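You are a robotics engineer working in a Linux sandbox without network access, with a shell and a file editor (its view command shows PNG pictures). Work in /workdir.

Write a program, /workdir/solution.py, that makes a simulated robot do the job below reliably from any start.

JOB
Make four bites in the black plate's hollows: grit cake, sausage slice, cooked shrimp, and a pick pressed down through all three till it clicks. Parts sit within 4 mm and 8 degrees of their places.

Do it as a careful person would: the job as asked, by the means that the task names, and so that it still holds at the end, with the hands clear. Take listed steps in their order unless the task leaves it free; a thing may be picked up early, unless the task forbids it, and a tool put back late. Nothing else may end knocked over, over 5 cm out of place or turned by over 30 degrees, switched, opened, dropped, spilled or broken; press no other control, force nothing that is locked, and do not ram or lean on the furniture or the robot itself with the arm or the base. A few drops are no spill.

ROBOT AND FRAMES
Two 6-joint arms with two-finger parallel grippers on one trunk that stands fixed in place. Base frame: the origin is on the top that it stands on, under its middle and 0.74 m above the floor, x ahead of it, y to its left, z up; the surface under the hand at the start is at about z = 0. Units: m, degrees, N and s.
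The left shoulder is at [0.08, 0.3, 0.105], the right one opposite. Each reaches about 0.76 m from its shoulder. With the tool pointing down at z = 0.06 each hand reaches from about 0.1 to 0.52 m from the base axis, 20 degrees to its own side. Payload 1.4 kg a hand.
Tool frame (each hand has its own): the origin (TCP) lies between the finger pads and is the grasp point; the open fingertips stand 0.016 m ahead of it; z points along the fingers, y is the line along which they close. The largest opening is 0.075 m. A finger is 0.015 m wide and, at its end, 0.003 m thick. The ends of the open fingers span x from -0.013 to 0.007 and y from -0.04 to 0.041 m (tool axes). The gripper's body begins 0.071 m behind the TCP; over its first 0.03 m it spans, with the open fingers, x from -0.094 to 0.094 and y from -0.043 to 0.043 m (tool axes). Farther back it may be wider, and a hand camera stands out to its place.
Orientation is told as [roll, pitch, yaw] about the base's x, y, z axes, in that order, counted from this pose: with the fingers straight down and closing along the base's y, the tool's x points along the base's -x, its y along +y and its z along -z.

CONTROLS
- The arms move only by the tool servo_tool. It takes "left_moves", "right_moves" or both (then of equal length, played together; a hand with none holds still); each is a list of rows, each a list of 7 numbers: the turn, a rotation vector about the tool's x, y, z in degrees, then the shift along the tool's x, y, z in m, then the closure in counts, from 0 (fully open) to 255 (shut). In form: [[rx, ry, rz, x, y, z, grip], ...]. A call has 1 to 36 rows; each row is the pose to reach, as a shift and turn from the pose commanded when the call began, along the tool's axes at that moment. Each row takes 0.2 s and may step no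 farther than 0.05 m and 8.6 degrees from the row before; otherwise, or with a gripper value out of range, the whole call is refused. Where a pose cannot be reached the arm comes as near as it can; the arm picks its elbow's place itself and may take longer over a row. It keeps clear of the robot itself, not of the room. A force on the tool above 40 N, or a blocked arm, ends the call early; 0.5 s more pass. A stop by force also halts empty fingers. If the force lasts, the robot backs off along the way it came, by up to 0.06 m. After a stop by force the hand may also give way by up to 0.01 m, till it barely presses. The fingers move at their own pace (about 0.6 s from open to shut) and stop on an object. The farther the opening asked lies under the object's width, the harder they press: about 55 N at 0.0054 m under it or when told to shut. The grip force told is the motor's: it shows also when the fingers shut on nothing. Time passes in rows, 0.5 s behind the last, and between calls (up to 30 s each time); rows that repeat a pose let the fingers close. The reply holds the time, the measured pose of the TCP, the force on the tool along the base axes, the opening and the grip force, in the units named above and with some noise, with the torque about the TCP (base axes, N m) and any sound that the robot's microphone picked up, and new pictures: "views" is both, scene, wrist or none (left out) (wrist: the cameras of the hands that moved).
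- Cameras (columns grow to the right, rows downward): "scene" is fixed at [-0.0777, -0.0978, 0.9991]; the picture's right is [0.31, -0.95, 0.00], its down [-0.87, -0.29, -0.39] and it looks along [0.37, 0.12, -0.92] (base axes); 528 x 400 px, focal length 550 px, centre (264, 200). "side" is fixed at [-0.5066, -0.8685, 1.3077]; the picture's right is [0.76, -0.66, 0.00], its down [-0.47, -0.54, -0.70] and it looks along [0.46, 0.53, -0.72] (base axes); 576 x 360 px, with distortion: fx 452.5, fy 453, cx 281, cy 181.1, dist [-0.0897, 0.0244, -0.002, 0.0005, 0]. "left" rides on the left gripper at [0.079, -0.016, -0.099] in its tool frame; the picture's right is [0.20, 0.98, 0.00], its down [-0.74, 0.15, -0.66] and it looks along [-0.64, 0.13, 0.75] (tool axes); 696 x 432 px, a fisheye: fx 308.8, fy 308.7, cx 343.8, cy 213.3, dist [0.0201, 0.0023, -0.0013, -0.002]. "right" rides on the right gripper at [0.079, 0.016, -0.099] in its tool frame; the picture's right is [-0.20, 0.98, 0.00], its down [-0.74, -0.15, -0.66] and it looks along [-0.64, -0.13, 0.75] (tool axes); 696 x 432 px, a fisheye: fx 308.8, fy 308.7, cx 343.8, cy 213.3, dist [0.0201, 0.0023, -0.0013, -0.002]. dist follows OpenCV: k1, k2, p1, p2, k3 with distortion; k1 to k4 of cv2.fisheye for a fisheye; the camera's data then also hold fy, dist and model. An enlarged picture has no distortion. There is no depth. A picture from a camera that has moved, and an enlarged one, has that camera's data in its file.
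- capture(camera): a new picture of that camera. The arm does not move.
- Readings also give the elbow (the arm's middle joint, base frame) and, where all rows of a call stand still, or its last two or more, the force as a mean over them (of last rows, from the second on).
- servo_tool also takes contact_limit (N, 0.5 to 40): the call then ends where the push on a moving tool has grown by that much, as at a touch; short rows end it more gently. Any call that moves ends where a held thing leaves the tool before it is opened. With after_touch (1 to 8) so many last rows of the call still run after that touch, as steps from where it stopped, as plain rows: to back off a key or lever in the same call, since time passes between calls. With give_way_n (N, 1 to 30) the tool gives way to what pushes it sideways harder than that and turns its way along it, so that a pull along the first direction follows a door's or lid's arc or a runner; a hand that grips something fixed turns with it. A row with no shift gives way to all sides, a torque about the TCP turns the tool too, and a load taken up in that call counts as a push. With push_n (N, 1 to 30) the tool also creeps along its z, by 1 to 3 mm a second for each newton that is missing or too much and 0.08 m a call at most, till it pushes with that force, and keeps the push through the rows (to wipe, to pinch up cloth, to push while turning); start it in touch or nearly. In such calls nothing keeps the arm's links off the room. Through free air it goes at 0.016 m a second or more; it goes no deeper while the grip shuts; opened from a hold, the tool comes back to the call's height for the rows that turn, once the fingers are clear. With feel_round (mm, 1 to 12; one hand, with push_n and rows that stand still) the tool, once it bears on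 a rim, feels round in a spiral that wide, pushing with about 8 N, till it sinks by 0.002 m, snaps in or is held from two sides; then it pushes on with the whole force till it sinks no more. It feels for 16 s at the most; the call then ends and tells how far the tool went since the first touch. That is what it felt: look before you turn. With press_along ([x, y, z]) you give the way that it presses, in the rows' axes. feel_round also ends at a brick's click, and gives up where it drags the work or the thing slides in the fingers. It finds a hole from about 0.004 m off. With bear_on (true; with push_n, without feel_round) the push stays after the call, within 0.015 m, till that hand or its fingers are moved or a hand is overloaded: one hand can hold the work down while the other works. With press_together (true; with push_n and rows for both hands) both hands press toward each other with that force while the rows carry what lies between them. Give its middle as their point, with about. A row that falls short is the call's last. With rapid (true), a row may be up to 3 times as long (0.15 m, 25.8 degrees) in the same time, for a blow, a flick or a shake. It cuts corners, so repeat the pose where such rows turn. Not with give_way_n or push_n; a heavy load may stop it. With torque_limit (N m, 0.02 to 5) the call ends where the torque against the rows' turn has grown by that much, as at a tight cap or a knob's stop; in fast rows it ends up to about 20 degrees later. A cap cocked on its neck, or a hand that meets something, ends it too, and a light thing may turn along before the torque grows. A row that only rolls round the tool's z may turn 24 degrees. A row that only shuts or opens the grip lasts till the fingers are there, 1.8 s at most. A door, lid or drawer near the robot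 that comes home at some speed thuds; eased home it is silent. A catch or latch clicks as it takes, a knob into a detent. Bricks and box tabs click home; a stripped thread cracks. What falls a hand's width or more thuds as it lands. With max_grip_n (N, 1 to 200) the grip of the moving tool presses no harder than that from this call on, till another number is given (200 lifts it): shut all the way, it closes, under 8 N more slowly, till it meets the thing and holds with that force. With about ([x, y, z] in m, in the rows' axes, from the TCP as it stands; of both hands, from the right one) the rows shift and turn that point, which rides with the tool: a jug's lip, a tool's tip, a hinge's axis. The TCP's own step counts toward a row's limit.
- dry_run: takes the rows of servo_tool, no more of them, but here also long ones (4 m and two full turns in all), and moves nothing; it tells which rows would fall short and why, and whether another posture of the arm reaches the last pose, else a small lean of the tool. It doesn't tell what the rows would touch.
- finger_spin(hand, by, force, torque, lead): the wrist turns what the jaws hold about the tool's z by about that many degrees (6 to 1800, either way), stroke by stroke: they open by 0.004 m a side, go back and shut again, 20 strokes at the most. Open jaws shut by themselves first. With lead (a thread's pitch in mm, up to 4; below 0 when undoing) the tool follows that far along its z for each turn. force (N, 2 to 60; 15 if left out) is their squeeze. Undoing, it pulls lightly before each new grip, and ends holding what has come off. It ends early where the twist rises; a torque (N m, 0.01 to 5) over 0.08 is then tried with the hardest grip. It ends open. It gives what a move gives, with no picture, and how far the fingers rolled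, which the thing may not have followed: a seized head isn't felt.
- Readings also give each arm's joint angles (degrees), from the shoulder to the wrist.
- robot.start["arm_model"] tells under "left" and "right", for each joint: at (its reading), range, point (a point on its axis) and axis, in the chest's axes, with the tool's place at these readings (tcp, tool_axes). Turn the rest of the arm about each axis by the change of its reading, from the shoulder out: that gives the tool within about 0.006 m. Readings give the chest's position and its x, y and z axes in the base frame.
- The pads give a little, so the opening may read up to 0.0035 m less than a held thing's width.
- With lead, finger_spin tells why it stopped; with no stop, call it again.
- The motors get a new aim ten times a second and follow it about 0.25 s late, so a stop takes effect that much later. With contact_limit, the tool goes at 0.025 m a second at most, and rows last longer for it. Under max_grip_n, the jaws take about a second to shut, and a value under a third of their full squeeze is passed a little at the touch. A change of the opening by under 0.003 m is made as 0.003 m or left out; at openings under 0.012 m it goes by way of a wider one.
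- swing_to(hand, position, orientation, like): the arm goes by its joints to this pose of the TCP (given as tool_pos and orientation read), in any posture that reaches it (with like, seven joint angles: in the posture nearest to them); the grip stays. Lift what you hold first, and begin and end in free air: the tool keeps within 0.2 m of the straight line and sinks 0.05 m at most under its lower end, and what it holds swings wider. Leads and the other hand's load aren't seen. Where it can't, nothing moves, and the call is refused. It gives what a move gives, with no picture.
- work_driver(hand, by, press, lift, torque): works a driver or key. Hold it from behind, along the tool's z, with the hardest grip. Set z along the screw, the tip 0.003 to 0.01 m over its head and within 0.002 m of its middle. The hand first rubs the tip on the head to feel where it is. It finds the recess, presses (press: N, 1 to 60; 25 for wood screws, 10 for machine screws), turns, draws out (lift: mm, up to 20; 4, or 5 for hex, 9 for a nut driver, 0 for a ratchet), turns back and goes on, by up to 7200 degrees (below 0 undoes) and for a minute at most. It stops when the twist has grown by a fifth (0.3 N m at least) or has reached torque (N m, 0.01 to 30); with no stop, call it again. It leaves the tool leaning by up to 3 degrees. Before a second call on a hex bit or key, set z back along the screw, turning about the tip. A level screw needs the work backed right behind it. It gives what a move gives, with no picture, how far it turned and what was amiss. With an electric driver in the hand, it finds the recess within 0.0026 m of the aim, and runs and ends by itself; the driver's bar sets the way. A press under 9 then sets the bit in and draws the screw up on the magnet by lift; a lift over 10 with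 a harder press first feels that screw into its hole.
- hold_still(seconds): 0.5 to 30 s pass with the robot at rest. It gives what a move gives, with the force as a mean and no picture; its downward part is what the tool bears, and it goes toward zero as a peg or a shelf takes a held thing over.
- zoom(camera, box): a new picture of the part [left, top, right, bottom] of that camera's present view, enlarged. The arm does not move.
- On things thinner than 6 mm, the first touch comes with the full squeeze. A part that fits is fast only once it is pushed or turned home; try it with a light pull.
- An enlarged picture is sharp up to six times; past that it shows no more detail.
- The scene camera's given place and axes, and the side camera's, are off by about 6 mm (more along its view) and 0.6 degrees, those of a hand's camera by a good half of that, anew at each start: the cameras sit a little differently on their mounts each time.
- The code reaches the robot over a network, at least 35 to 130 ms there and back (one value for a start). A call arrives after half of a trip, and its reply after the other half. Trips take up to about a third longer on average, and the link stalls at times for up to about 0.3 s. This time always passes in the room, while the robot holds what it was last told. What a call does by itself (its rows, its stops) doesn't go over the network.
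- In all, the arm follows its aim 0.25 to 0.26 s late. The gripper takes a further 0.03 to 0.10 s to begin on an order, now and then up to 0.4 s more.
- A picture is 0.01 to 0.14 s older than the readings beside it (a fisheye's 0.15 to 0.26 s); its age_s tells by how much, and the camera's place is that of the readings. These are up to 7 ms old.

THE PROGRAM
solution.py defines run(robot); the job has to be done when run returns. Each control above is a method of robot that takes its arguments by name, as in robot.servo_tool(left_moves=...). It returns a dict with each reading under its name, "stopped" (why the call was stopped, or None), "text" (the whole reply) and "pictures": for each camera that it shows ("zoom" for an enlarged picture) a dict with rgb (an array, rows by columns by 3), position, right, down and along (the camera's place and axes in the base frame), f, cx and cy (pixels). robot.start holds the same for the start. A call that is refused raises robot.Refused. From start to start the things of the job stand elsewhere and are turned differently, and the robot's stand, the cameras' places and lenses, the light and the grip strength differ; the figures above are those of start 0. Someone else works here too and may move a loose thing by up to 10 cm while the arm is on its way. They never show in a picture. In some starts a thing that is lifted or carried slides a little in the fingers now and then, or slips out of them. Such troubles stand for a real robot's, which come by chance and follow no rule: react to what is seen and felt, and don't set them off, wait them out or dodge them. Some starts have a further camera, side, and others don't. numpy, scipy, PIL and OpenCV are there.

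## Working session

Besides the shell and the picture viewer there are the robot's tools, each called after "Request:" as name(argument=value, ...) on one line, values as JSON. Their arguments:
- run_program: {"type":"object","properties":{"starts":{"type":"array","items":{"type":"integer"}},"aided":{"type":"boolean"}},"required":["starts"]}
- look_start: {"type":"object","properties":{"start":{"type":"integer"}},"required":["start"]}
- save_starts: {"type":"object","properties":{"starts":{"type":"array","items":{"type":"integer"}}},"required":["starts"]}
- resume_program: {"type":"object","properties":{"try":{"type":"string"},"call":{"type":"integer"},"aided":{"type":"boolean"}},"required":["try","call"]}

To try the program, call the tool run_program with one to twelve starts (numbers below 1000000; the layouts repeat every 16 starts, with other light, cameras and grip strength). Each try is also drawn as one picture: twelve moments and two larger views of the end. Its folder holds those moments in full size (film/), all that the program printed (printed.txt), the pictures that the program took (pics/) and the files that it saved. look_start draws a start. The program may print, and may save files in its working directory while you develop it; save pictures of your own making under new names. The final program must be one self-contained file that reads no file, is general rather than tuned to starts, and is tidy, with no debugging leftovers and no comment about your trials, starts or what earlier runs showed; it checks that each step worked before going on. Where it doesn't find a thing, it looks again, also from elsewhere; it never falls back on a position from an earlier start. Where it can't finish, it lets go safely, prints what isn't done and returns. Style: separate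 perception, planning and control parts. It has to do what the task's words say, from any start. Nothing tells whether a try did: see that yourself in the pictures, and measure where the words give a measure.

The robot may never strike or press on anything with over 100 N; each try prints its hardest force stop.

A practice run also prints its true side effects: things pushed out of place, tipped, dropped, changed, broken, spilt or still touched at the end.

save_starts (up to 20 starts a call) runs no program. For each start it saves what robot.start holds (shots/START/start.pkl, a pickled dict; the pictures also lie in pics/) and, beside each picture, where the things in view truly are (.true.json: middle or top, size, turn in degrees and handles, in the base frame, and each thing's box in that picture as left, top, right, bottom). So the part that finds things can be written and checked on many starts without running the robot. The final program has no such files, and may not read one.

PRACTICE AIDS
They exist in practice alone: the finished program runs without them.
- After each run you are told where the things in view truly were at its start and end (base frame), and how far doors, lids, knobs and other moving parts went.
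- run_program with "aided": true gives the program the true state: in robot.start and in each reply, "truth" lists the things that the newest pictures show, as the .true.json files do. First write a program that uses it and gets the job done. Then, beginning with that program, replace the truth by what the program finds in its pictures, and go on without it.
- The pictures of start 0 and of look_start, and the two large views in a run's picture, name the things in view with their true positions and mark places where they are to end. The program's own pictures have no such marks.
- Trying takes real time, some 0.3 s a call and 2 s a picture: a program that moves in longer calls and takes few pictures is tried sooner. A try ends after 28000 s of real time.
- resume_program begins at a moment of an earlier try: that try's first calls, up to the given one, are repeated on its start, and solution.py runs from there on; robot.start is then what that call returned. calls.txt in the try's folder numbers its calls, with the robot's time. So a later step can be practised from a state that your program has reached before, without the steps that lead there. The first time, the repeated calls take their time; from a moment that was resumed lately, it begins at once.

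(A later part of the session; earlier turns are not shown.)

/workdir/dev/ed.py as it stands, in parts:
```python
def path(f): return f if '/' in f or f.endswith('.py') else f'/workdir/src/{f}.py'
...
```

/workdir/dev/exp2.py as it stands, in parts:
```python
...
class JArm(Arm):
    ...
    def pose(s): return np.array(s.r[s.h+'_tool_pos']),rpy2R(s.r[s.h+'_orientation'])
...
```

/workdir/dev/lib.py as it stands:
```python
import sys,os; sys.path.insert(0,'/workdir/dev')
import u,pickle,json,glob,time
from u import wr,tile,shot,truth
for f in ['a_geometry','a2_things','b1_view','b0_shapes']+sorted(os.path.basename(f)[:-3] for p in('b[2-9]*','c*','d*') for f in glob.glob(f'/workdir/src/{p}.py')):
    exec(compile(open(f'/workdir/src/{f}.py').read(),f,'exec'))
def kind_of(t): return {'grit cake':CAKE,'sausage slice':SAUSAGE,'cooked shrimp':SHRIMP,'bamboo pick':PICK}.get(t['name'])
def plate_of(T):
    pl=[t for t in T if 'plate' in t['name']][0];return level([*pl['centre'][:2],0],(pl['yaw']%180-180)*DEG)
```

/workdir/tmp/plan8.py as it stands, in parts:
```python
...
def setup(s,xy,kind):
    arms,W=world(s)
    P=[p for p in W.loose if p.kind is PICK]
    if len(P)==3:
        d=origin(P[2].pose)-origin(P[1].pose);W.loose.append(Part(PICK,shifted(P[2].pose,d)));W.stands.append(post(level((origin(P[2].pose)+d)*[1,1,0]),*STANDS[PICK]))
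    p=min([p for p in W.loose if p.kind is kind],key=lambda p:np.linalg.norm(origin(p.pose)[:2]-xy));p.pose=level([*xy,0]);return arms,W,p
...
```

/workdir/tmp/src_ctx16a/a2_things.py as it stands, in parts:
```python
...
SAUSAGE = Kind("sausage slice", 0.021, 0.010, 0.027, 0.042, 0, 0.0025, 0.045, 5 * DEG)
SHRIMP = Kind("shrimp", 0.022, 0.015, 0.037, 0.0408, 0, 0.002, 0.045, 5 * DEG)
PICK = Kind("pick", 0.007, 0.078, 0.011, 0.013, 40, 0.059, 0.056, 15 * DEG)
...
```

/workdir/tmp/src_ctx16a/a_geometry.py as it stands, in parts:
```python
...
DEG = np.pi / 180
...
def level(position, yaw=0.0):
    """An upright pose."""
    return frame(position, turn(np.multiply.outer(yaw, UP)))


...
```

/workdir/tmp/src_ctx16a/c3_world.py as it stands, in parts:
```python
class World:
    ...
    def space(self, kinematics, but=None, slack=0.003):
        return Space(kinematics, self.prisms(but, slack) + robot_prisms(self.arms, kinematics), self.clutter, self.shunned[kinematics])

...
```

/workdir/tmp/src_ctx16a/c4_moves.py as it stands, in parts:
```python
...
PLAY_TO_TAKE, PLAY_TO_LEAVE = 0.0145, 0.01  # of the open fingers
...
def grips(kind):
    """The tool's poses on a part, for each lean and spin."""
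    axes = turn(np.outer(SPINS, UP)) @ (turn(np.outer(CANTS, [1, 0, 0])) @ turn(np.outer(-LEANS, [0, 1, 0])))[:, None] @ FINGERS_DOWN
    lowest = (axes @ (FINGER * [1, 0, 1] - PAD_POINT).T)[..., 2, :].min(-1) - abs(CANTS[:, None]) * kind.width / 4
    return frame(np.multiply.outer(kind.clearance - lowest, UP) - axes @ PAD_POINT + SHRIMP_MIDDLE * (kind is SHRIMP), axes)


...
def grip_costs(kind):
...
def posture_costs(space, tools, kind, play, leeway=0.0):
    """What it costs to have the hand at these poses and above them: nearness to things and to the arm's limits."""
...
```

```bash
cd /workdir && for d in runs/069_start39 runs/069_start41 runs/069_start50 runs/069_start53 runs/069_start54 runs/068_start31; do echo "== $d"; grep -v "aim-read\|angles" $d/trace.txt | grep -B13 -A11 "did not go home" | grep -E "MOVE|settle|slide|held|press|NOWAY|PLACED|measure shri" | cut -c1-140; done; python tmp/ends2.py 064 | head -9
```

```text
== runs/069_start39
529 766 MOVE pick right [0.494 -0.202 0.005] -> 1 cost 0.1 lean -22
535 774   settle [-1.2 -0.3 0.4 0.0 0.0 -0.3] calls 1
536 776   settle [-0.0 -0.3 -0.0 0.0 0.1 0.1] calls 1
541 781   held pick d(tool) [2.6 0.5 -0.9 -0.3 2.6 0.1] sup 0.90 tilt 2.6 grip 33.3 vs true [155.9 168.3 49.7] tilt 0
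544 786   held pick d(tool) [-0.2 -0.0 0.4 -0.0 -0.1 0.0] sup 0.91 tilt 0.5 grip 33.9 vs true [76.5 -0.5 58.0] tilt 0
544 786   measure shri [0.321 0.109 0.037] d [-0.0 0.1 0.1 -0.1] sup 0.87 cand 0.00 vs true [-1.3 -0.9 0.1] tilt 0 yaw 1
548 794   settle [0.6 -0.3 -1.3 0.1 -0.1 -0.2] calls 4
549 796   settle [-0.2 0.1 -0.4 -0.0 -0.3 0.1] calls 1
550 798   settle [0.8 1.6 -3.6 -0.1 0.1 -0.0] calls 1
552 800 NOWAY the pick did not go home
555 803   held pick d(tool) [-0.1 -0.3 0.1 0.2 0.0 -0.1] sup 0.83 tilt 0.3 grip 33.5 vs true [77.2 2.5 57.6] tilt 0
555 803   measure shri [0.320 0.109 0.037] d [0.1 -0.1 0.1 -0.3] sup 0.82 cand 0.00 vs true [-1.1 -0.8 0.1] tilt 0 yaw 1
560 814   settle [0.3 0.6 0.0 -0.2 -0.1 0.2] calls 5
562 818   settle [-0.6 0.1 0.9 0.1 -0.2 0.1] calls 2
563 820   settle [0.0 0.6 0.2 0.1 -0.3 0.1] calls 1
564 821   slide [0.9 -0.6 -3.2 -0.4 0.2 -0.3]
565 822   slide [0.5 -0.6 -0.7 -0.5 0.1 -0.2]
565 822   before press [0.5 -0.6 4.3 -0.5 0.1 -0.2]
568 827   press True [1.7 -2.9 0.8 -0.4 0.2 -0.4] calls 3
568 827 PLACED pick 1 [0.5 0.3 11.0] 
== runs/069_start41
564 795   settle [1.4 -0.3 0.8 0.2 -0.0 -0.2] calls 1
565 796   settle [-0.9 0.3 -0.1 0.0 0.0 0.1] calls 1
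570 802   held pick d(tool) [1.8 1.1 -1.0 -1.2 2.0 0.5] sup 0.91 tilt 2.4 grip 34.2 vs true [0.4 -4.0 0.7] tilt 3
573 805   held pick d(tool) [0.0 -0.1 0.2 0.0 0.2 -0.0] sup 0.91 tilt 0.2 grip 34.3 vs true [1.1 -0.5 0.6] tilt 0
573 805   measure shri [0.305 0.094 0.037] d [-0.0 0.4 0.1 0.3] sup 0.87 cand 0.00 vs true [-0.5 -1.6 0.1] tilt 0 yaw -0
575 809   settle [-0.2 0.1 1.1 0.2 0.1 0.1] calls 2
577 813   settle [-0.2 0.4 0.7 0.2 0.1 0.0] calls 2
578 815   settle [1.1 1.0 -3.0 -0.1 0.1 -0.2] calls 1
579 816   slide [0.0 0.2 4.6 0.4 -0.1 0.1]
581 818 NOWAY the pick did not go home
584 821   held pick d(tool) [0.0 -0.3 -0.3 0.2 0.2 -0.1] sup 0.80 tilt 0.2 grip 34.1 vs true [-0.5 -0.9 0.0] tilt 0
584 821   measure shri [0.305 0.095 0.037] d [-0.0 1.6 0.1 -0.1] sup 0.81 cand 0.00 vs true [-1.8 -1.7 0.1] tilt 0 yaw -1
586 826   settle [0.4 -0.5 -0.6 -0.2 0.1 -0.0] calls 2
587 828   settle [0.2 -0.2 -0.9 -0.2 0.2 -0.1] calls 1
588 830   settle [0.6 0.8 -0.4 0.0 -0.0 0.0] calls 1
589 831   slide [1.1 0.0 0.6 0.1 0.1 -0.1]
590 832   slide [1.1 0.1 1.1 0.2 0.1 -0.2]
590 832   before press [1.1 0.1 6.1 0.2 0.1 -0.2]
593 836   press True [1.5 -1.6 0.4 -0.2 0.3 -0.2] calls 3
593 836 PLACED pick 2 [1.0 -0.3 11.0] 
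== runs/069_start50
504 731 MOVE pick right [0.486 -0.073 0.005] -> 3 cost 0.1 lean -22
513 749   settle [0.5 -0.2 -0.7 -0.1 0.1 0.0] calls 1
518 760   settle [0.1 0.2 -0.3 -0.1 0.2 0.1] calls 5
523 765   held pick d(tool) [-0.2 0.4 -0.9 -0.4 0.4 0.1] sup 0.91 tilt 0.5 grip 36.6 vs true [2.9 -4.2 1.9] tilt 2
526 768   held pick d(tool) [0.6 -0.2 0.1 0.2 0.6 -0.1] sup 0.91 tilt 0.9 grip 37.1 vs true [2.1 -1.6 2.0] tilt 2
526 768   measure shri [0.305 0.105 0.037] d [-0.4 -0.2 0.1 1.2] sup 0.85 cand 0.00 vs true [-0.7 -1.8 0.1] tilt 0 yaw 0
530 777   settle [0.1 -0.9 0.9 0.0 -0.0 -0.1] calls 4
534 785   settle [0.6 -0.2 0.5 0.2 0.1 -0.0] calls 4
535 787   settle [0.3 1.1 -4.4 -0.3 -0.0 0.1] calls 1
537 789 NOWAY the pick did not go home
540 792   held pick d(tool) [0.9 -0.1 -0.6 0.1 1.1 -0.0] sup 0.84 tilt 0.6 grip 36.1 vs true [1.4 -0.5 2.1] tilt 0
540 792   measure shri [0.305 0.105 0.038] d [-0.0 -0.7 0.0 0.7] sup 0.84 cand 0.00 vs true [-0.2 -1.6 0.0] tilt 0 yaw 0
544 800   settle [-0.2 -0.1 -0.3 -0.1 0.1 -0.1] calls 4
548 809   settle [0.3 -0.4 -0.4 -0.2 0.1 0.1] calls 4
549 811   settle [-0.3 0.0 0.2 0.0 -0.1 -0.0] calls 1
550 812   slide [0.5 -1.5 -0.9 -0.4 0.4 -0.2]
551 813   slide [0.6 -0.5 -1.3 -0.2 0.2 -0.2]
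551 813   before press [0.6 -0.5 3.7 -0.2 0.2 -0.2]
554 818   press True [2.4 -1.9 -0.1 -0.6 0.2 -0.5] calls 3
554 818 PLACED pick 3 [0.0 0.3 11.0] 
== runs/069_start53
605 841 MOVE pick right [0.427 -0.162 0.005] -> 1 cost 0.1 lean -22
611 848   settle [0.4 -0.4 -0.8 0.1 0.2 -0.1] calls 1
613 852   settle [-0.7 -0.4 -0.4 -0.0 0.2 0.2] calls 2
618 856   held pick d(tool) [2.6 -0.2 -1.4 0.2 2.8 -0.1] sup 0.91 tilt 3.0 grip 37.9 vs true [2.3 -5.1 2.4] tilt 4
621 860   held pick d(tool) [0.5 0.0 0.1 -0.0 0.6 0.0] sup 0.91 tilt 0.5 grip 37.8 vs true [1.8 -0.7 0.7] tilt 1
621 860   measure shri [0.321 0.126 0.037] d [-0.4 -0.0 0.1 -0.0] sup 0.83 cand 0.00 vs true [-0.7 -0.8 0.1] tilt 0 yaw -1
625 868   settle [-0.6 -0.6 0.5 -0.0 0.1 0.0] calls 4
630 878   settle [0.4 0.2 0.5 -0.1 0.0 0.1] calls 5
631 880   settle [-0.1 1.2 -4.1 -0.3 0.3 0.1] calls 1
633 882 NOWAY the pick did not go home
636 884   held pick d(tool) [-0.9 0.3 0.4 -0.3 -0.6 0.2] sup 0.91 tilt 1.0 grip 38.0 vs true [-0.4 0.2 1.1] tilt 0
636 884   measure shri [0.321 0.126 0.037] d [0.2 -0.1 0.1 0.1] sup 0.85 cand 0.00 vs true [-0.6 -0.4 0.1] tilt 0 yaw -0
640 892   settle [0.6 0.5 -1.0 -0.1 0.1 -0.1] calls 4
646 904   settle [-0.9 -0.6 1.3 -0.1 0.1 -0.1] calls 6
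647 906   settle [0.2 0.8 -1.6 -0.1 0.3 -0.1] calls 1
648 908   slide [-0.6 -0.4 -0.9 -0.1 0.0 0.1]
649 909   slide [-0.5 -0.6 -1.4 -0.2 0.1 0.0]
649 909   before press [-0.5 -0.6 3.6 -0.2 0.1 0.0]
652 913   press True [-2.1 -0.1 1.4 -0.1 0.0 0.3] calls 3
652 913 PLACED pick 1 [-1.0 0.6 11.0] 
== runs/069_start54
610 845 MOVE pick right [0.400 -0.101 0.005] -> 2 cost 0.1 lean -22
616 852   settle [-0.3 0.2 0.9 -0.1 0.1 0.0] calls 1
618 856   settle [-0.2 0.0 -0.8 0.1 0.3 0.2] calls 2
623 862   held pick d(tool) [2.9 0.7 -3.0 -0.7 3.4 0.3] sup 0.82 tilt 3.6 grip 37.9 vs true [0.2 -2.5 2.5] tilt 5
626 865   held pick d(tool) [0.4 0.1 -0.2 0.0 0.6 -0.0] sup 0.91 tilt 0.9 grip 37.6 vs true [1.9 -1.5 2.5] tilt 1
626 865   measure shri [0.331 0.109 0.037] d [0.0 0.0 0.1 -0.3] sup 0.86 cand 0.00 vs true [-1.2 -0.4 0.1] tilt 0 yaw 1
631 875   settle [-0.0 0.8 -0.5 -0.0 0.1 0.1] calls 5
638 889   settle [-1.4 -1.3 -1.5 -0.2 0.1 -0.2] calls 7
639 891   settle [-0.0 -2.3 -5.7 -0.7 0.3 -0.3] calls 1
641 892 NOWAY the pick did not go home
644 896   held pick d(tool) [-0.4 -0.4 0.3 0.2 -0.2 -0.1] sup 0.91 tilt 0.3 grip 37.6 vs true [0.6 -0.4 1.5] tilt 1
644 896   measure shri [0.331 0.108 0.038] d [0.2 0.0 0.1 -0.4] sup 0.86 cand 0.00 vs true [-1.2 -0.2 0.1] tilt 0 yaw 0
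646 900   settle [0.2 0.2 0.8 0.0 -0.1 0.2] calls 2
650 908   settle [0.1 -0.1 0.6 0.2 0.1 -0.0] calls 4
651 910   settle [-1.1 0.1 0.2 0.0 0.0 0.2] calls 1
652 911   slide [1.0 -0.1 1.4 -0.2 0.3 -0.3]
653 912   slide [0.4 -0.0 -1.0 -0.4 0.1 0.1]
653 912   before press [0.4 -0.0 4.0 -0.4 0.1 0.1]
656 917   press True [1.9 -1.5 0.6 -0.3 -0.0 -0.2] calls 3
656 917 PLACED pick 2 [-0.8 0.5 11.0] 
== runs/068_start31
759 1057 MOVE pick right [0.360 -0.167 0.005] -> 1 cost 0.0 lean -15
765 1064   settle [-0.3 -0.4 0.5 0.1 -0.1 0.1] calls 1
767 1069   settle [-0.1 -0.2 0.9 0.0 0.1 0.2] calls 2
772 1074   held pick d(tool) [1.6 -0.5 -0.2 -0.0 1.5 0.0] sup 0.81 tilt 1.7 grip 33.0 vs true [0.4 -1.0 0.5] tilt 3
775 1078   held pick d(tool) [0.8 0.0 0.1 0.0 0.9 -0.0] sup 0.91 tilt 0.7 grip 32.1 vs true [0.1 -0.6 -0.4] tilt 1
775 1078   measure shri [0.197 0.126 0.037] d [-0.4 0.1 0.1 0.4] sup 0.83 cand 0.00 vs true [-1.1 -1.2 0.1] tilt 0 yaw -0
778 1084   settle [-0.2 -0.5 -1.0 -0.1 -0.0 0.3] calls 3
782 1093   settle [0.2 -0.1 -1.3 -0.3 0.1 0.0] calls 4
783 1095   settle [-1.0 -0.6 -4.0 -0.3 0.1 0.2] calls 1
785 1096 NOWAY the pick did not go home
788 1100   held pick d(tool) [0.0 0.1 0.0 -0.0 0.2 0.0] sup 0.87 tilt 0.2 grip 32.3 vs true [-0.2 -0.6 -0.4] tilt 0
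788 1100   measure shri [0.196 0.125 0.037] d [-1.1 -0.5 0.1 -0.1] sup 0.83 cand 0.00 vs true [-0.5 -0.2 0.1] tilt 0 yaw 1
790 1104   settle [-0.1 0.4 -0.6 -0.2 0.0 0.1] calls 2
793 1110   settle [0.2 0.4 -0.4 -0.1 0.0 -0.3] calls 3
794 1112   settle [-0.7 0.7 -0.4 0.1 0.1 0.0] calls 1
795 1114   slide [0.9 1.4 2.7 0.0 0.2 -0.1]
796 1115   slide [0.8 0.2 0.6 -0.3 0.1 -0.2]
796 1115   before press [0.8 0.2 5.6 -0.3 0.1 -0.2]
799 1119   press True [1.6 -1.9 -0.3 -0.6 0.0 -0.1] calls 3
799 1119 PLACED pick 1 [0.9 0.3 11.0] 
true end
   cake 0 11 mean [0.81 0.11] sd [1.6  0.97] max 3.1
   cake 1 11 mean [ 1.41 -0.21] sd [0.79 1.01] max 2.6
   cake 2 11 mean [ 1.95 -0.52] sd [0.52 0.69] max 3.0
   cake 3 11 mean [ 1.01 -1.65] sd [0.81 1.04] max 3.2
   pick 0 9 mean [ 1.   -0.08] sd [1.72 0.86] max 3.1
   pick 1 7 mean [1.5  0.05] sd [0.74 1.07] max 2.6
   pick 2 7 mean [ 2.06 -0.62] sd [0.53 0.68] max 3.0
   pick 3 10 mean [ 0.96 -1.67] sd [0.83 1.09] max 3.2
```

```bash
cd /workdir && awk '$1>=488 && $1<=575' runs/069_start54/trace.txt | grep -v "aim-read" | cut -c1-170; echo; awk '$1>=128 && $1<=205' runs/069_start45/trace.txt | grep -v "aim-read" | cut -c1-170 | head -50
```

```text
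489 674   measure shri [0.470 0.013 0.003] d [2.1 -0.1 -0.6 0.4] sup 0.79 cand 0.92 vs true [0.6 0.8 -1.0] tilt 0 yaw 1
489 674 LEFT LOOSE shrimp 2 [100.7 132.7 3.0] -187.4
491 676   settle [0.3 -0.6 -1.6 0.2 -0.0 -0.1] calls 1
493 680   settle [0.2 -0.1 0.1 -0.1 -0.0 0.0] calls 2
495 683   shut 0.0421 0.1 N asked 0.0421 
497 685   shut 0.0395 1.6 N asked 0.0397 
500 689   shut 0.0413 0.1 N asked 0.0415 
502 692   shut 0.0390 2.8 N asked 0.0389 stop
503 692   take aim [0.5 0.7 0.1 0.0 -0.1 0.1]
506 694   held shri d(tool) [-0.6 0.4 -0.9 -0.2 1.3 -0.1] sup 0.68 tilt 1.2 grip 2.8 vs true [0.1 1.0 0.0] tilt 0 yaw 1
506 694 NOWAY the shrimp cannot be left as it is held
509 697   held shri d(tool) [-0.1 0.0 0.0 -0.2 0.8 -0.3] sup 0.75 tilt 1.1 grip 2.9 vs true [-0.2 1.4 -0.3] tilt 1 yaw 1
511 701   settle [0.0 0.2 0.0 0.0 0.1 -0.1] calls 2
512 703   settle [-0.6 0.2 -1.2 0.2 0.2 0.0] calls 1
517 709   measure shri [0.471 0.013 0.004] d [1.0 -0.1 0.4 -0.4] sup 0.82 cand 0.00 vs true [-0.3 1.8 -0.6] tilt 0 yaw 1
517 709 MOVE shrimp left [0.471 0.013 0.004] -> 2 cost 6.6 lean -22
521 714   measure shri [0.471 0.013 0.004] d [-0.1 -0.1 -0.2 -0.3] sup 0.80 cand 0.00 vs true [-0.2 1.7 -0.8] tilt 0 yaw 1
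521 714 LEFT LOOSE shrimp 2 [100.9 133.6 3.2] -188.1
523 717   settle [-1.1 0.4 0.2 0.1 0.1 0.1] calls 1
525 720   settle [0.3 -0.5 -0.8 -0.0 -0.1 -0.1] calls 2
527 723   shut 0.0419 0.0 N asked 0.0421 
529 726   shut 0.0393 1.9 N asked 0.0395 stop
530 726   take aim [0.8 1.2 0.1 0.1 0.0 0.1]
533 728   held shri d(tool) [1.0 -0.3 2.0 0.5 0.0 1.2] sup 0.02 tilt 0.3 grip 0.1 vs true [3.3 1.5 40.9] tilt 0 yaw 2
534 731 SETBACK the shrimp has left the fingers
540 739   measure pick [0.356 -0.112 0.005] d [-0.3 0.2 -0.0 0.0] sup 0.91 cand 0.99 vs true [-0.4 2.3 -0.0] tilt 3
541 739   measure pick [0.400 -0.101 0.005] d [0.3 -0.3 -0.0 0.0] sup 0.91 cand 0.98 vs true [-0.2 1.3 -0.0] tilt 3
542 739   measure pick [0.444 -0.089 0.005] d [-0.6 1.1 -0.0 0.0] sup 0.85 cand 0.98 vs true [-10.1 45.9 -0.0] tilt 3
543 739   measure shri [0.468 0.016 0.004] d [0.2 -0.8 0.1 -3.7] sup 0.92 cand 0.71 vs true [-0.3 -0.2 0.1] tilt 0 yaw 1
544 739   measure pick [0.323 0.260 0.011] d [-1.6 -3.4 -0.0 -0.0] sup 0.91 cand 0.00 vs true [2.1 -1.2 -0.0] tilt 0
545 739   measure shri [0.328 0.183 0.037] d [-0.8 -1.9 0.0 0.4] sup 0.67 cand 0.00 vs true [1.2 -2.0 0.0] tilt 0 yaw 2
546 739   measure saus [0.331 0.107 0.027] d [-0.8 -0.7 -0.0 -0.0] sup 0.83 cand 0.00 vs true [0.3 -0.1 -0.0] tilt 0
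547 739   measure shri [0.333 0.028 0.037] d [-0.9 -0.8 0.0 0.7] sup 0.84 cand 0.00 vs true [-0.6 -0.7 0.0] tilt 0 yaw 1
547 739 survey plate [0.330 0.146 0.000] -87.4 card [0.534 0.105 -0.000] [0, 0, 1, 3] spots 12
547 739   bites [4, 3, 2, 3] strays []
547 739 MOVE shrimp left [0.468 0.016 0.004] -> 2 cost 4.7 lean 10
552 755   measure shri [0.469 0.015 0.005] d [1.6 -0.8 0.9 0.2] sup 0.84 cand 0.92 vs true [0.5 1.3 0.9] tilt 0 yaw 1
552 755 LEFT LOOSE shrimp 2 [98.6 133.3 4.9] -191.0
555 759   settle [0.6 -0.9 0.3 -0.2 -0.3 0.3] calls 2
556 761   settle [-0.2 0.1 -0.3 -0.1 0.3 -0.1] calls 1
558 764   shut 0.0419 0.1 N asked 0.0421 
560 766   shut 0.0393 2.0 N asked 0.0395 
563 768   held shri d(tool) [0.2 -0.3 -0.3 -0.1 -0.1 0.5] sup 0.76 tilt 0.3 grip 1.8 vs true [0.1 1.5 1.1] tilt 0 yaw 0
566 776   held shri d(tool) [0.2 0.0 -0.2 0.0 0.5 0.3] sup 0.74 tilt 1.1 grip 1.7 vs true [-1.1 -1.6 2.0] tilt 1 yaw 0
566 776   plate d [-0.3 0.4 -0.0 0.0 0.0 -0.1] sup 0.91
566 776   measure saus [0.332 0.108 0.027] d [0.1 0.1 0.0 0.0] sup 0.77 cand 0.00 vs true [-0.4 0.8 0.0] tilt 0
569 782   settle [0.4 -0.1 -0.6 0.2 0.2 0.0] calls 3
570 784   settle [0.7 -0.2 -0.3 0.1 0.1 -0.1] calls 1
575 789   plate d [-0.2 -0.2 -0.4 0.0 0.0 -0.0] sup 0.92
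575 789   measure shri [0.331 0.109 0.037] d [-0.5 1.1 0.1 0.8] sup 0.83 cand 0.00 vs true [-1.1 -0.4 0.1] tilt 0 yaw 1
575 789 PLACED shrimp 2 [-1.1 -0.4 37.0] 0.8
575 789 MOVE pick right [0.356 -0.112 0.005] -> 3 cost 0.0 lean -15

128 187   plate d [0.3 0.1 -0.0 0.0 -0.0 -0.1] sup 0.85
128 187   measure grit [0.287 -0.149 0.007] d [0.1 -1.1 -0.1 0.0] sup 0.82 cand 0.00 vs true [-0.0 -0.1 -0.1] tilt 0
128 187 PLACED grit cake 2 [1.0 0.0 7.0] 
128 187 MOVE grit cake left [0.477 0.332 -0.000] -> 0 cost 0.7 lean -7
132 194   measure grit [0.478 0.333 0.000] d [1.2 0.6 0.1 -0.0] sup 0.90 cand 0.92 vs true [-0.4 -0.2 0.4] tilt 0
132 194 LEFT LOOSE grit cake 0 [-312.1 220.2 0.4] 
134 197   settle [-0.9 -0.4 -0.7 -0.1 0.2 -0.4] calls 1
137 203   settle [-0.5 0.8 0.9 -0.2 -0.0 0.1] calls 3
139 206   shut 0.0473 2.3 N asked 0.0000 
141 209 SETBACK the left arm stopped: stopped in row 7 (left hand): the held thing left the tool; the commanded pose is now the measured one
141 209   get clear holding grit cake opening 0.0182 tool [0.479 0.334 0.066]
142 210   take aim [0.1 0.7 0.1 -0.1 -0.1 0.1]
145 211   held grit d(tool) [0.0 0.0 0.0 0.0 0.0 0.0] sup 0.00 tilt 0.2 grip 42.0 vs true [0.7 0.7 47.9] tilt 0
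146 213 SETBACK the grit cake has left the fingers
150 220   measure saus [0.226 -0.372 -0.000] d [0.3 -0.5 -0.1 0.0] sup 0.91 cand 1.00 vs true [-0.7 -0.1 -0.1] tilt 0
151 220   measure grit [0.197 0.153 -0.000] d [-0.1 2.0 -0.2 0.0] sup 0.90 cand 1.00 vs true [0.6 -0.1 -0.2] tilt 0
152 220   measure saus [0.170 -0.060 0.000] d [-0.4 -0.2 0.0 0.0] sup 0.92 cand 1.00 vs true [0.5 0.3 0.0] tilt 0
153 220   measure pick [0.463 -0.421 0.005] d [0.4 0.5 -0.0 -0.0] sup 0.91 cand 0.99 vs true [24.8 39.7 -0.0] tilt 3
154 220   measure pick [0.383 -0.378 0.005] d [0.8 0.1 0.0 -0.0] sup 0.91 cand 0.99 vs true [0.5 1.4 0.0] tilt 3
155 220   measure pick [0.423 -0.399 0.005] d [-0.8 1.1 0.0 -0.0] sup 0.91 cand 0.98 vs true [0.8 0.9 0.0] tilt 3
156 220   measure grit [0.477 0.333 -0.000] d [0.8 2.8 -0.0 0.0] sup 0.93 cand 0.98 vs true [1.0 -1.6 -0.0] tilt 0
157 220   measure pick [0.342 -0.356 0.005] d [0.9 -0.9 -0.0 -0.0] sup 0.91 cand 0.97 vs true [1.4 1.8 -0.0] tilt 3
158 220   measure saus [0.404 0.261 -0.000] d [-0.1 1.1 -0.1 -0.0] sup 0.81 cand 0.84 vs true [-0.2 -0.8 -0.1] tilt 0
159 220   measure saus [0.303 0.138 0.000] d [0.3 1.3 0.1 -0.0] sup 0.90 cand 0.82 vs true [0.4 -0.5 0.1] tilt 0
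160 220   measure shri [0.450 -0.052 0.004] d [0.9 1.9 0.0 -2.5] sup 0.86 cand 0.69 vs true [0.2 -0.5 0.0] tilt 0 yaw 1
161 220   measure shri [0.446 0.026 0.004] d [2.1 0.4 0.1 1.2] sup 0.90 cand 0.66 vs true [-0.8 -0.8 0.1] tilt 0 yaw -0
162 220   measure shri [0.456 -0.130 0.004] d [0.4 0.5 0.1 -0.2] sup 0.85 cand 0.60 vs true [0.1 0.6 0.1] tilt 0 yaw 0
163 220   measure shri [0.441 0.103 0.004] d [0.3 -0.2 0.1 -4.3] sup 0.89 cand 0.55 vs true [-0.1 0.7 0.1] tilt 0 yaw 0
164 220   measure grit [0.282 -0.069 0.007] d [-0.0 -0.1 0.0 0.0] sup 0.81 cand 0.00 vs true [0.7 0.3 0.0] tilt 0
165 220   measure grit [0.287 -0.148 0.007] d [0.0 0.2 0.0 -0.0] sup 0.87 cand 0.00 vs true [-0.3 -0.2 0.0] tilt 0
165 220 survey plate [0.284 -0.109 -0.000] -86.4 card [0.531 -0.171 0.000] [2, 4, 4, 4] spots 12
165 220   bites [0, 1, 1, 0] strays []
165 220 MOVE grit cake right [0.197 0.153 -0.000] -> 3 cost 0.1 lean -15
170 237   measure grit [0.197 0.154 -0.000] d [-0.2 0.8 0.1 -0.0] sup 0.89 cand 0.90 vs true [-0.2 -0.2 -0.1] tilt 0
170 237 LEFT LOOSE grit cake 3 [-384.8 -70.7 -0.1] 
173 242   settle [0.6 1.9 -0.2 0.2 -0.3 -0.1] calls 2
177 250   settle [-0.2 -0.3 0.2 -0.2 -0.2 -0.0] calls 4
179 253   shut 0.0458 3.6 N asked 0.0000 
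182 255   held grit d(tool) [0.0 0.1 0.5 -0.0 0.0 0.0] sup 0.89 tilt 0.5 grip 3.6 vs true [-0.1 0.2 -0.7] tilt 0
185 259   held grit d(tool) [-0.0 -0.1 0.0 -0.0 0.0 0.0] sup 0.85 tilt 0.6 grip 3.5 vs true [0.3 -0.5 -0.2] tilt 1
185 259   plate d [0.6 0.2 -0.1 0.0 -0.0 -0.1] sup 0.86
188 266   settle [-0.2 0.4 -0.6 0.3 -0.2 -0.1] calls 3
189 268   settle [-0.1 0.0 0.1 0.3 -0.2 -0.1] calls 1
194 272   plate d [0.1 0.4 0.1 0.0 -0.0 -0.0] sup 0.84
194 272   measure grit [0.293 -0.225 0.007] d [1.1 0.0 -0.1 0.0] sup 0.85 cand 0.00 vs true [0.7 0.2 -0.1] tilt 0
194 272 PLACED grit cake 3 [0.0 1.0 7.0] 
194 272 MOVE grit cake left [0.477 0.333 -0.000] -> 0 cost 1.3 lean 10
200 288   measure grit [0.485 0.317 -0.000] d [7.5 -15.5 0.0 -0.0] sup 0.02 cand 0.93 vs true [-56.3 -13.4 -0.0] tilt 0
200 288 SETBACK a grit cake is no longer where it was
```

```bash
cd /workdir && cat tmp/near12.py; cat tmp/plan8.py | head -40; grep -n "calib\|survey\|SETBACK\|MOVE" runs/064_start15/trace.txt | cut -c1-200 | tail -32; cat src/c1_kinematics.py
```

```text
import sys; sys.path.insert(0,"/workdir/tmp")
from plan8 import *
xy=np.array([-0.019,0.241])
arms,W,p=setup(15,xy,SAUSAGE)
W.loose=[q for q in W.loose if q.kind in(PICK,SHRIMP) or q is p]
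K=arms[1].kinematics;sp=W.space(K,p)
def why(Q):
    ce,ra,wa,(sh,el)=sp.balls(Q[None],0.0565,())
    dd=np.array([(prism_distance([pr],ce)-ra)[0] for pr in sp.prisms]+[(ce[0,:,2]-ra)])
    up=(el-sh)[0];fs=ce[0]-sh[0];share=np.clip(fs@up/(up@up),0,1);d=np.linalg.norm(fs-share[:,None]*up,axis=1)-0.037-ra;d[-4:]=1
    dd=np.vstack([dd,d]);k=np.unravel_index((dd/wa).argmin(),dd.shape)
    nm='table' if k[0]==len(sp.prisms) else 'upper' if k[0]==len(sp.prisms)+1 else str(origin(sp.prisms[k[0]].pose).round(2).tolist())
    return (dd/wa)[k],'b%d %s %.0fmm'%(k[1],nm,dd[k]*1000)
out=[]
for i in range(len(LEANS)):
  for j in range(72):
    tl=p.pose@grips(SAUSAGE)[i,j];Q=K.solve(np.array([tl,hover(tl,SAUSAGE)]))
    if np.isnan(Q).any() or K.margin(Q)[0]<0: continue
    a,b=why(Q[0]),why(Q[1])
    out.append((min(a[0],b[0]),round(LEANS[i]/DEG),round(CANTS[i]/DEG),round(SPINS[j]/DEG),(Q/DEG).round().astype(int).tolist(),(K.margin(Q)/DEG).round(),a[1],b[1]))
out.sort(key=lambda o:-o[0])
for o in out[:14]: print('%.2f'%o[0],*o[1:])
for kind in(SAUSAGE,CAKE):
  print(kind.name);p.kind=kind;xs=np.arange(-0.09,0.22,0.015)
  for y in np.arange(0.46,0.13,-0.015):
    row=''
    for x in xs:
        p.pose=level([x,y,0])
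        if abs(x-0.06)<0.036+kind.radius and abs(y-0.3)<0.1+kind.radius: row+='  #';continue
        c=(posture_costs(W.space(K,p),p.pose@grips(kind),kind,PLAY_TO_TAKE)+grip_costs(kind)).min();row+='  x' if np.isinf(c) else '%3.0f'%c
    print('%5.2f'%y,row)
import sys; sys.path.insert(0,"/workdir/tmp")
from plan2 import *
import lib
def setup(s,xy,kind):
    arms,W=world(s)
    P=[p for p in W.loose if p.kind is PICK]
    if len(P)==3:
        d=origin(P[2].pose)-origin(P[1].pose);W.loose.append(Part(PICK,shifted(P[2].pose,d)));W.stands.append(post(level((origin(P[2].pose)+d)*[1,1,0]),*STANDS[PICK]))
    p=min([p for p in W.loose if p.kind is kind],key=lambda p:np.linalg.norm(origin(p.pose)[:2]-xy));p.pose=level([*xy,0]);return arms,W,p
if __name__=='__main__':
  arms,W,p=setup(4,[0.615,-0.477],SAUSAGE);K=arms[0].kinematics;sp=W.space(K,p)
  S=np.arange(-10,75,5)
  for play in (0.018,0.012):
    print('play',play,'       ',' '.join('%7d'%s for s in S))
    for cant in(0,-4,-7):
      for lean in(30,34,38,42,46):
        lib.LEANS,lib.CANTS,lib.SPINS=np.array([lean*DEG]),np.array([cant*DEG]),S*DEG;grips.cache_clear();tl=p.pose@grips(SAUSAGE)[0]
        Q,Q2=K.solve(tl),K.solve(hover(tl,SAUSAGE));r,r2=sp.rate(Q,0.039+play)[0],sp.rate(Q2,0.039+play)[0]
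        print('cant %2d lean %2d'%(cant,lean),' '.join('%3.0f/%-3s'%(a*10,'%.0f'%(b*10) if q[2]>13.3*DEG else 'x') if a>-1 else '   -   ' for a,b,q in zip(r,r2,Q2)))
18:27 14 survey plate [0.217 0.088 -0.000] -82.9 card [0.450 0.110 0.000] [4, 3, 4, 4] spots 12
20:53 60 calib [1.2 0.8 0.8 1.2 1.3 1.7 0.9] plate d [-10.2 -9.9 0.0 0.0 0.0 -0.8] off [-0.0 0.2 0.4 1.3 0.6 4.0]
21:79 103 calib [1.7 0.8 1.5 1.5 0.6 1.9 1.2] plate d [-2.9 -3.2 0.0 0.0 0.0 0.0] off [0.0 0.3 0.2 -1.4 2.2 -2.3]
46:228 186 MOVE grit cake left [0.251 0.454 0.000] -> 1 cost 0.0 lean -7
60:254 231 MOVE grit cake left [0.078 0.474 -0.000] -> 2 cost 0.0 lean -7
74:279 273 MOVE grit cake left [0.311 0.367 -0.000] -> 3 cost 0.0 lean -7
88:305 310 MOVE grit cake left [0.366 0.539 0.000] -> 0 cost 0.5 lean 10
102:328 343 MOVE sausage slice left [-0.020 0.326 -0.000] -> 0 cost 2.0 lean 20
104:332 353 SETBACK a sausage slice is no longer where it was
125:364 365 survey plate [0.217 0.088 -0.000] -83.0 card [0.450 0.110 0.000] [0, 3, 4, 4] spots 12
167:486 437 MOVE sausage slice left [0.087 0.126 0.000] -> 0 cost 0.1 lean -7
184:514 481 MOVE shrimp left [0.380 0.259 0.004] -> 0 cost 0.2 lean 0
201:541 520 MOVE pick left [0.328 -0.174 0.005] -> 0 cost 0.6 lean -35
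219:573 568 MOVE sausage slice right [0.223 -0.210 -0.000] -> 2 cost 0.0 lean -7
237:608 619 MOVE sausage slice left [0.576 0.403 -0.000] -> 1 cost 2.2 lean 28
256:645 683 SETBACK a sausage slice lies out of reach
269:670 696 survey plate [0.218 0.088 -0.000] -83.2 card [0.450 0.110 0.000] [0, 1, 3, 3] spots 12
271:670 696 SETBACK a sausage slice lies out of reach
284:690 696 survey plate [0.218 0.088 -0.000] -83.2 card [0.450 0.110 0.000] [0, 1, 3, 3] spots 12
286:690 696 SETBACK a sausage slice lies out of reach
298:709 696 survey plate [0.218 0.088 -0.000] -83.3 card [0.450 0.110 0.000] [0, 1, 3, 3] spots 12
300:709 696 SETBACK a sausage slice lies out of reach
312:730 696 survey plate [0.218 0.088 -0.000] -83.2 card [0.450 0.110 0.000] [0, 1, 3, 3] spots 12
314:730 696 SETBACK a sausage slice lies out of reach
326:748 696 survey plate [0.218 0.088 -0.000] -83.2 card [0.450 0.110 0.000] [0, 1, 3, 3] spots 12
328:748 696 SETBACK a sausage slice lies out of reach
341:768 696 survey plate [0.218 0.088 -0.000] -83.2 card [0.450 0.110 0.000] [0, 1, 3, 3] spots 12
343:768 696 SETBACK a sausage slice lies out of reach


# ======================================================================================== planning

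HAND_WEIGHT = np.array([-0.03, 0, -0.1])  # where it acts, in tool axes
SAG = np.array([0, 1.6, -0.7, 6.5, 9.8, 0]) * DEG  # of each joint, for a metre of that weight's lever


class Kinematics:
    """One arm. Its angles are azimuth, shoulder, elbow, wrist pitch, wrist yaw and roll.

    forward and inverse go by the maker's model, as the readings do; tool and solve add the arm's own errors.
    """

    def __init__(self, model, chest):
        moving = np.ptp(model["range"], axis=1) > 0
        points = np.array(model["point"])[moving] + chest
        axes = np.array(model["axis"])[moving]
        tool = frame(np.add(model["tcp"], chest), turn(turn_vector(np.transpose(model["tool_axes"]))))
        wrist = points[5] + axes[5] * ((points[4] - points[5]) @ axes[5])
        self.base = points[0] * [1, 1, 0]
        self.shoulder = np.linalg.norm((points[1] - self.base)[:2]), points[1, 2]
        self.links = np.linalg.norm(np.diff([*points[1:4], wrist], axis=0), axis=1)
        self.hand = tool[:3, :3].T @ (origin(tool) - wrist)
        self.set_errors(USUAL_ERRORS[:6], USUAL_ERRORS[6:12])
        angles = self.inverse(tool)
        signs = np.sign(np.sum(self.jacobian(angles)[3:].T * axes, axis=1))
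        travel = (np.array(model["range"]).T - model["at"])[:, moving] * DEG
        self.low, self.high = np.sort(angles + signs * travel, axis=0)

    @staticmethod
    def bearings(azimuth):
        cos, sin = np.cos(azimuth), np.sin(azimuth)
        return np.stack([cos, sin, 0 * cos], -1), np.stack([-sin, cos, 0 * cos], -1)

    def chain(self, angles):
        """The tool's pose, the joints (shoulder, elbow, forearm's end, wrist) and the wrist's outward side."""
        out, across = self.bearings(angles[..., 0])
        joints = [self.base + self.shoulder[0] * out + self.shoulder[1] * UP]
        for index, length in enumerate(self.links):
            pitch = angles[..., 1:index + 2].sum(-1, keepdims=True)
            along = np.sin(pitch) * out + np.cos(pitch) * UP
            joints.append(joints[-1] + length * along)
        normal = np.cos(pitch) * out - np.sin(pitch) * UP
        yaw, roll = angles[..., 4:5], angles[..., 5:6]
        z = np.cos(yaw) * along + np.sin(yaw) * across
        x = np.cos(roll) * normal - np.sin(roll) * np.cross(z, normal)
        axes = np.stack([x, np.cross(z, x), z], -1)
        return frame(joints[-1] + axes @ self.hand, axes), joints, -normal

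    def forward(self, angles):
        return self.chain(angles)[0]

    def inverse(self, tool):
        """The angles for tool poses; NaN where the arm is too short."""
        x, y, z = (tool[..., :3, index] for index in range(3))
        wrist = origin(tool) - tool[..., :3, :3] @ self.hand - self.base
        azimuth = np.arctan2(wrist[..., 1], wrist[..., 0])
        out, across = self.bearings(azimuth)
        pitch = np.arctan2(np.sum(z * out, -1), z[..., 2]) % (2 * np.pi)
        upper, fore, last = self.links
        reach = np.sum(wrist * out, -1) - last * np.sin(pitch) - self.shoulder[0]
        rise = wrist[..., 2] - last * np.cos(pitch) - self.shoulder[1]
        cosine = (reach ** 2 + rise ** 2 - upper ** 2 - fore ** 2) / (2 * upper * fore)
        elbow = np.arccos(np.where(abs(cosine) < 1, cosine, np.nan))
        shoulder = np.arctan2(reach, rise) - np.arctan2(fore * np.sin(elbow), upper + fore * cosine)
        normal = np.cos(pitch)[..., None] * out - np.sin(pitch)[..., None] * UP
        return np.stack([azimuth, shoulder, elbow, pitch - shoulder - elbow, np.arcsin(np.sum(z * across, -1)),
                         np.arctan2(np.sum(normal * y, -1), np.sum(normal * x, -1))], -1)

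    def jacobian(self, angles):
        return difference(self.forward(angles + 1e-5 * np.eye(6)), self.forward(angles)).T / 1e-5

    def set_errors(self, offsets, foot_step):
        self.offsets, self.stand = offsets, nudged(frame(self.base), foot_step) @ frame(-self.base)

    def sag(self, angles):
        tool, joints, outward = self.chain(angles)
        weight, across = origin(tool @ frame(HAND_WEIGHT)), self.bearings(angles[..., 0])[1]
        levers = [np.sum(np.cross(joint - weight, UP) * axis, -1) for joint, axis in zip(joints, [across] * 3 + [outward])]
        return SAG * np.stack([0 * levers[0], *levers, 0 * levers[0]], -1)

    def true(self, read):
        return read + self.offsets + self.sag(read)

    def tool(self, read):
        """Where the tool truly is at these readings."""
        return self.stand @ self.forward(self.true(read))

    def solve(self, tool):
        """The readings at which the tool is truly at this pose."""
        read = self.inverse(inverse(self.stand) @ tool) - self.offsets
        return read - self.sag(read)

    def margin(self, angles):
        """How far the nearest joint is from its end; negative out of reach."""
        return np.nan_to_num(np.minimum(angles - self.low, self.high - angles).min(-1), nan=-1.0)
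```

```bash
cd /workdir && cat > tmp/near13.py <<'E'
import sys; sys.path.insert(0,"/workdir/tmp")
from plan8 import *
xy=np.array([-0.019,0.241])
arms,W,p=setup(15,xy,SAUSAGE)
W.loose=[q for q in W.loose if q.kind in(PICK,SHRIMP) or q is p]
K=arms[1].kinematics
print((K.low/DEG).round(),(K.high/DEG).round())
kind=SAUSAGE;xs=np.arange(-0.075,0.2,0.015)
print('     ',''.join('%4.0f'%(x*1000) for x in xs))
for y in np.arange(0.46,0.13,-0.015):
    row=''
    for x in xs:
        p.pose=level([x,y,0])
        if abs(x-0.06)<0.03+kind.radius and abs(y-0.3)<0.086+kind.radius: row+='   #';continue
        for lr in (0.2,0,-0.2,-0.4,-0.6):
            lib.LEAST_ROOM=lr
            c=(posture_costs(W.space(K,p),p.pose@grips(kind),kind,PLAY_TO_TAKE)+grip_costs(kind)).min()
            if np.isfinite(c): break
        row+='   x' if np.isinf(c) else '   .' if lr==0.2 else '%4.0f'%(lr*10)
    print('%5.3f'%y,row)
E
python tmp/near13.py; grep -n "saus" runs/064_start15/trace.txt | sed -n 1,200p | awk -F'[][]' '$2 ~ /^-0.0/' | cut -c1-160 | head
```

```text
[([0.442, 0.098], np.float64(0.82)), ([0.438, 0.097], np.float64(0.88))]
[-173.  -88.  -12.  -74.  -88. -118.] [148. 118. 161. 102.  88. 118.]
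       -75 -60 -45 -30 -15   0  15  30  45  60  75  90 105 120 135 150 165 180 195
0.460    .   .   .   .   .   .   .   .   .   .   .   .   .   .   .   .   .   .   .
0.445    .   .   .   .   .   .   .   .   .   .   .   .   .   .   .   .   .   .   .
0.430    .   .   .   .   .   .   .   .   .   .   .   .   .   .   .   .   .   .   .
0.415    .   .   .   .   .   .   .   .   .   .   .   .   .   .   .   .   .   .   .
0.400    .   .   .   .   .   .   #   #   #   #   #   #   #   .   .   .   .   .   .
0.385    .   .   .   .   .   .   #   #   #   #   #   #   #   .   .   .   .   .   .
0.370    .   .   .   .   .   .   #   #   #   #   #   #   #   .   .   .   .   .   .
0.355    .   .   .   .   .   0   #   #   #   #   #   #   #   0   .   .   .   .   .
0.340    .   .   .   .   .   0   #   #   #   #   #   #   #   0   .   .   .   .   .
0.325    .   .   .   .   .  -6   #   #   #   #   #   #   #   0   .   .   .   .   .
0.310    .   .   .   .   .   0   #   #   #   #   #   #   #   0   .   .   .   .   .
0.295    .   .   .   .   .   0   #   #   #   #   #   #   #   0   .   .   .   .   .
0.280    .   .   .   .   .   0   #   #   #   #   #   #   #   0   .   .   .   .   .
0.265    .   .   .   .   .   0   #   #   #   #   #   #   #   .   .   .   .   .   .
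0.250    .   .   .   .   .   0   #   #   #   #   #   #   #   .   0   0   .   .   .
0.235    .   .   .   .   .   0   #   #   #   #   #   #   #   .   .   0  -2   x   x
0.220    .   .   .   .   .   .   #   #   #   #   #   #   #   .   .   0   x   x   x
0.205    .   .   .   .   .   .   #   #   #   #   #   #   #   .   .   x   x   x   x
0.190    .   .   .   .   .   .   .   .   .   .   .   .   .   .   .   x   x   x   x
0.175    .   .   .   .   .   .   .   .   .   .   .   .   .   .   .   x   x   x   x
0.160    .   .   .   .   .   .   .   .   .   .   .   .   .   .   .   x   x   x   x
0.145    .   .   .   .   .   .   .   .   .   .   .   .   .   .   .   x   x   x   x
0.130    .   .   .   .   .   .   .   .   .   .   .   .   .   .   .   0   x   x   x
45:228 186   measure saus [-0.020 0.326 -0.000] d [0.2 3.7 -0.4 -0.0] sup 0.92 cand 0.99 vs true [-1.3 0.8 -0.4] tilt 0
102:328 343 MOVE sausage slice left [-0.020 0.326 -0.000] -> 0 cost 2.0 lean 20
103:332 353   measure saus [-0.010 0.340 -0.000] d [10.0 13.8 0.0 0.0] sup 0.00 cand 0.92 vs true [-94.0 11.4 -0.3] tilt 0
166:486 437   measure saus [-0.005 0.250 0.000] d [-0.4 -0.5 0.1 -0.0] sup 0.85 cand 0.98 vs true [-3.8 4.5 0.1] tilt 0
176:503 464   held saus d(tool) [-0.0 -0.2 -0.1 -0.0 -0.0 0.0] sup 0.87 tilt 0.3 grip 3.5 vs true [1.1 0.4 -0.1] tilt 0
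```

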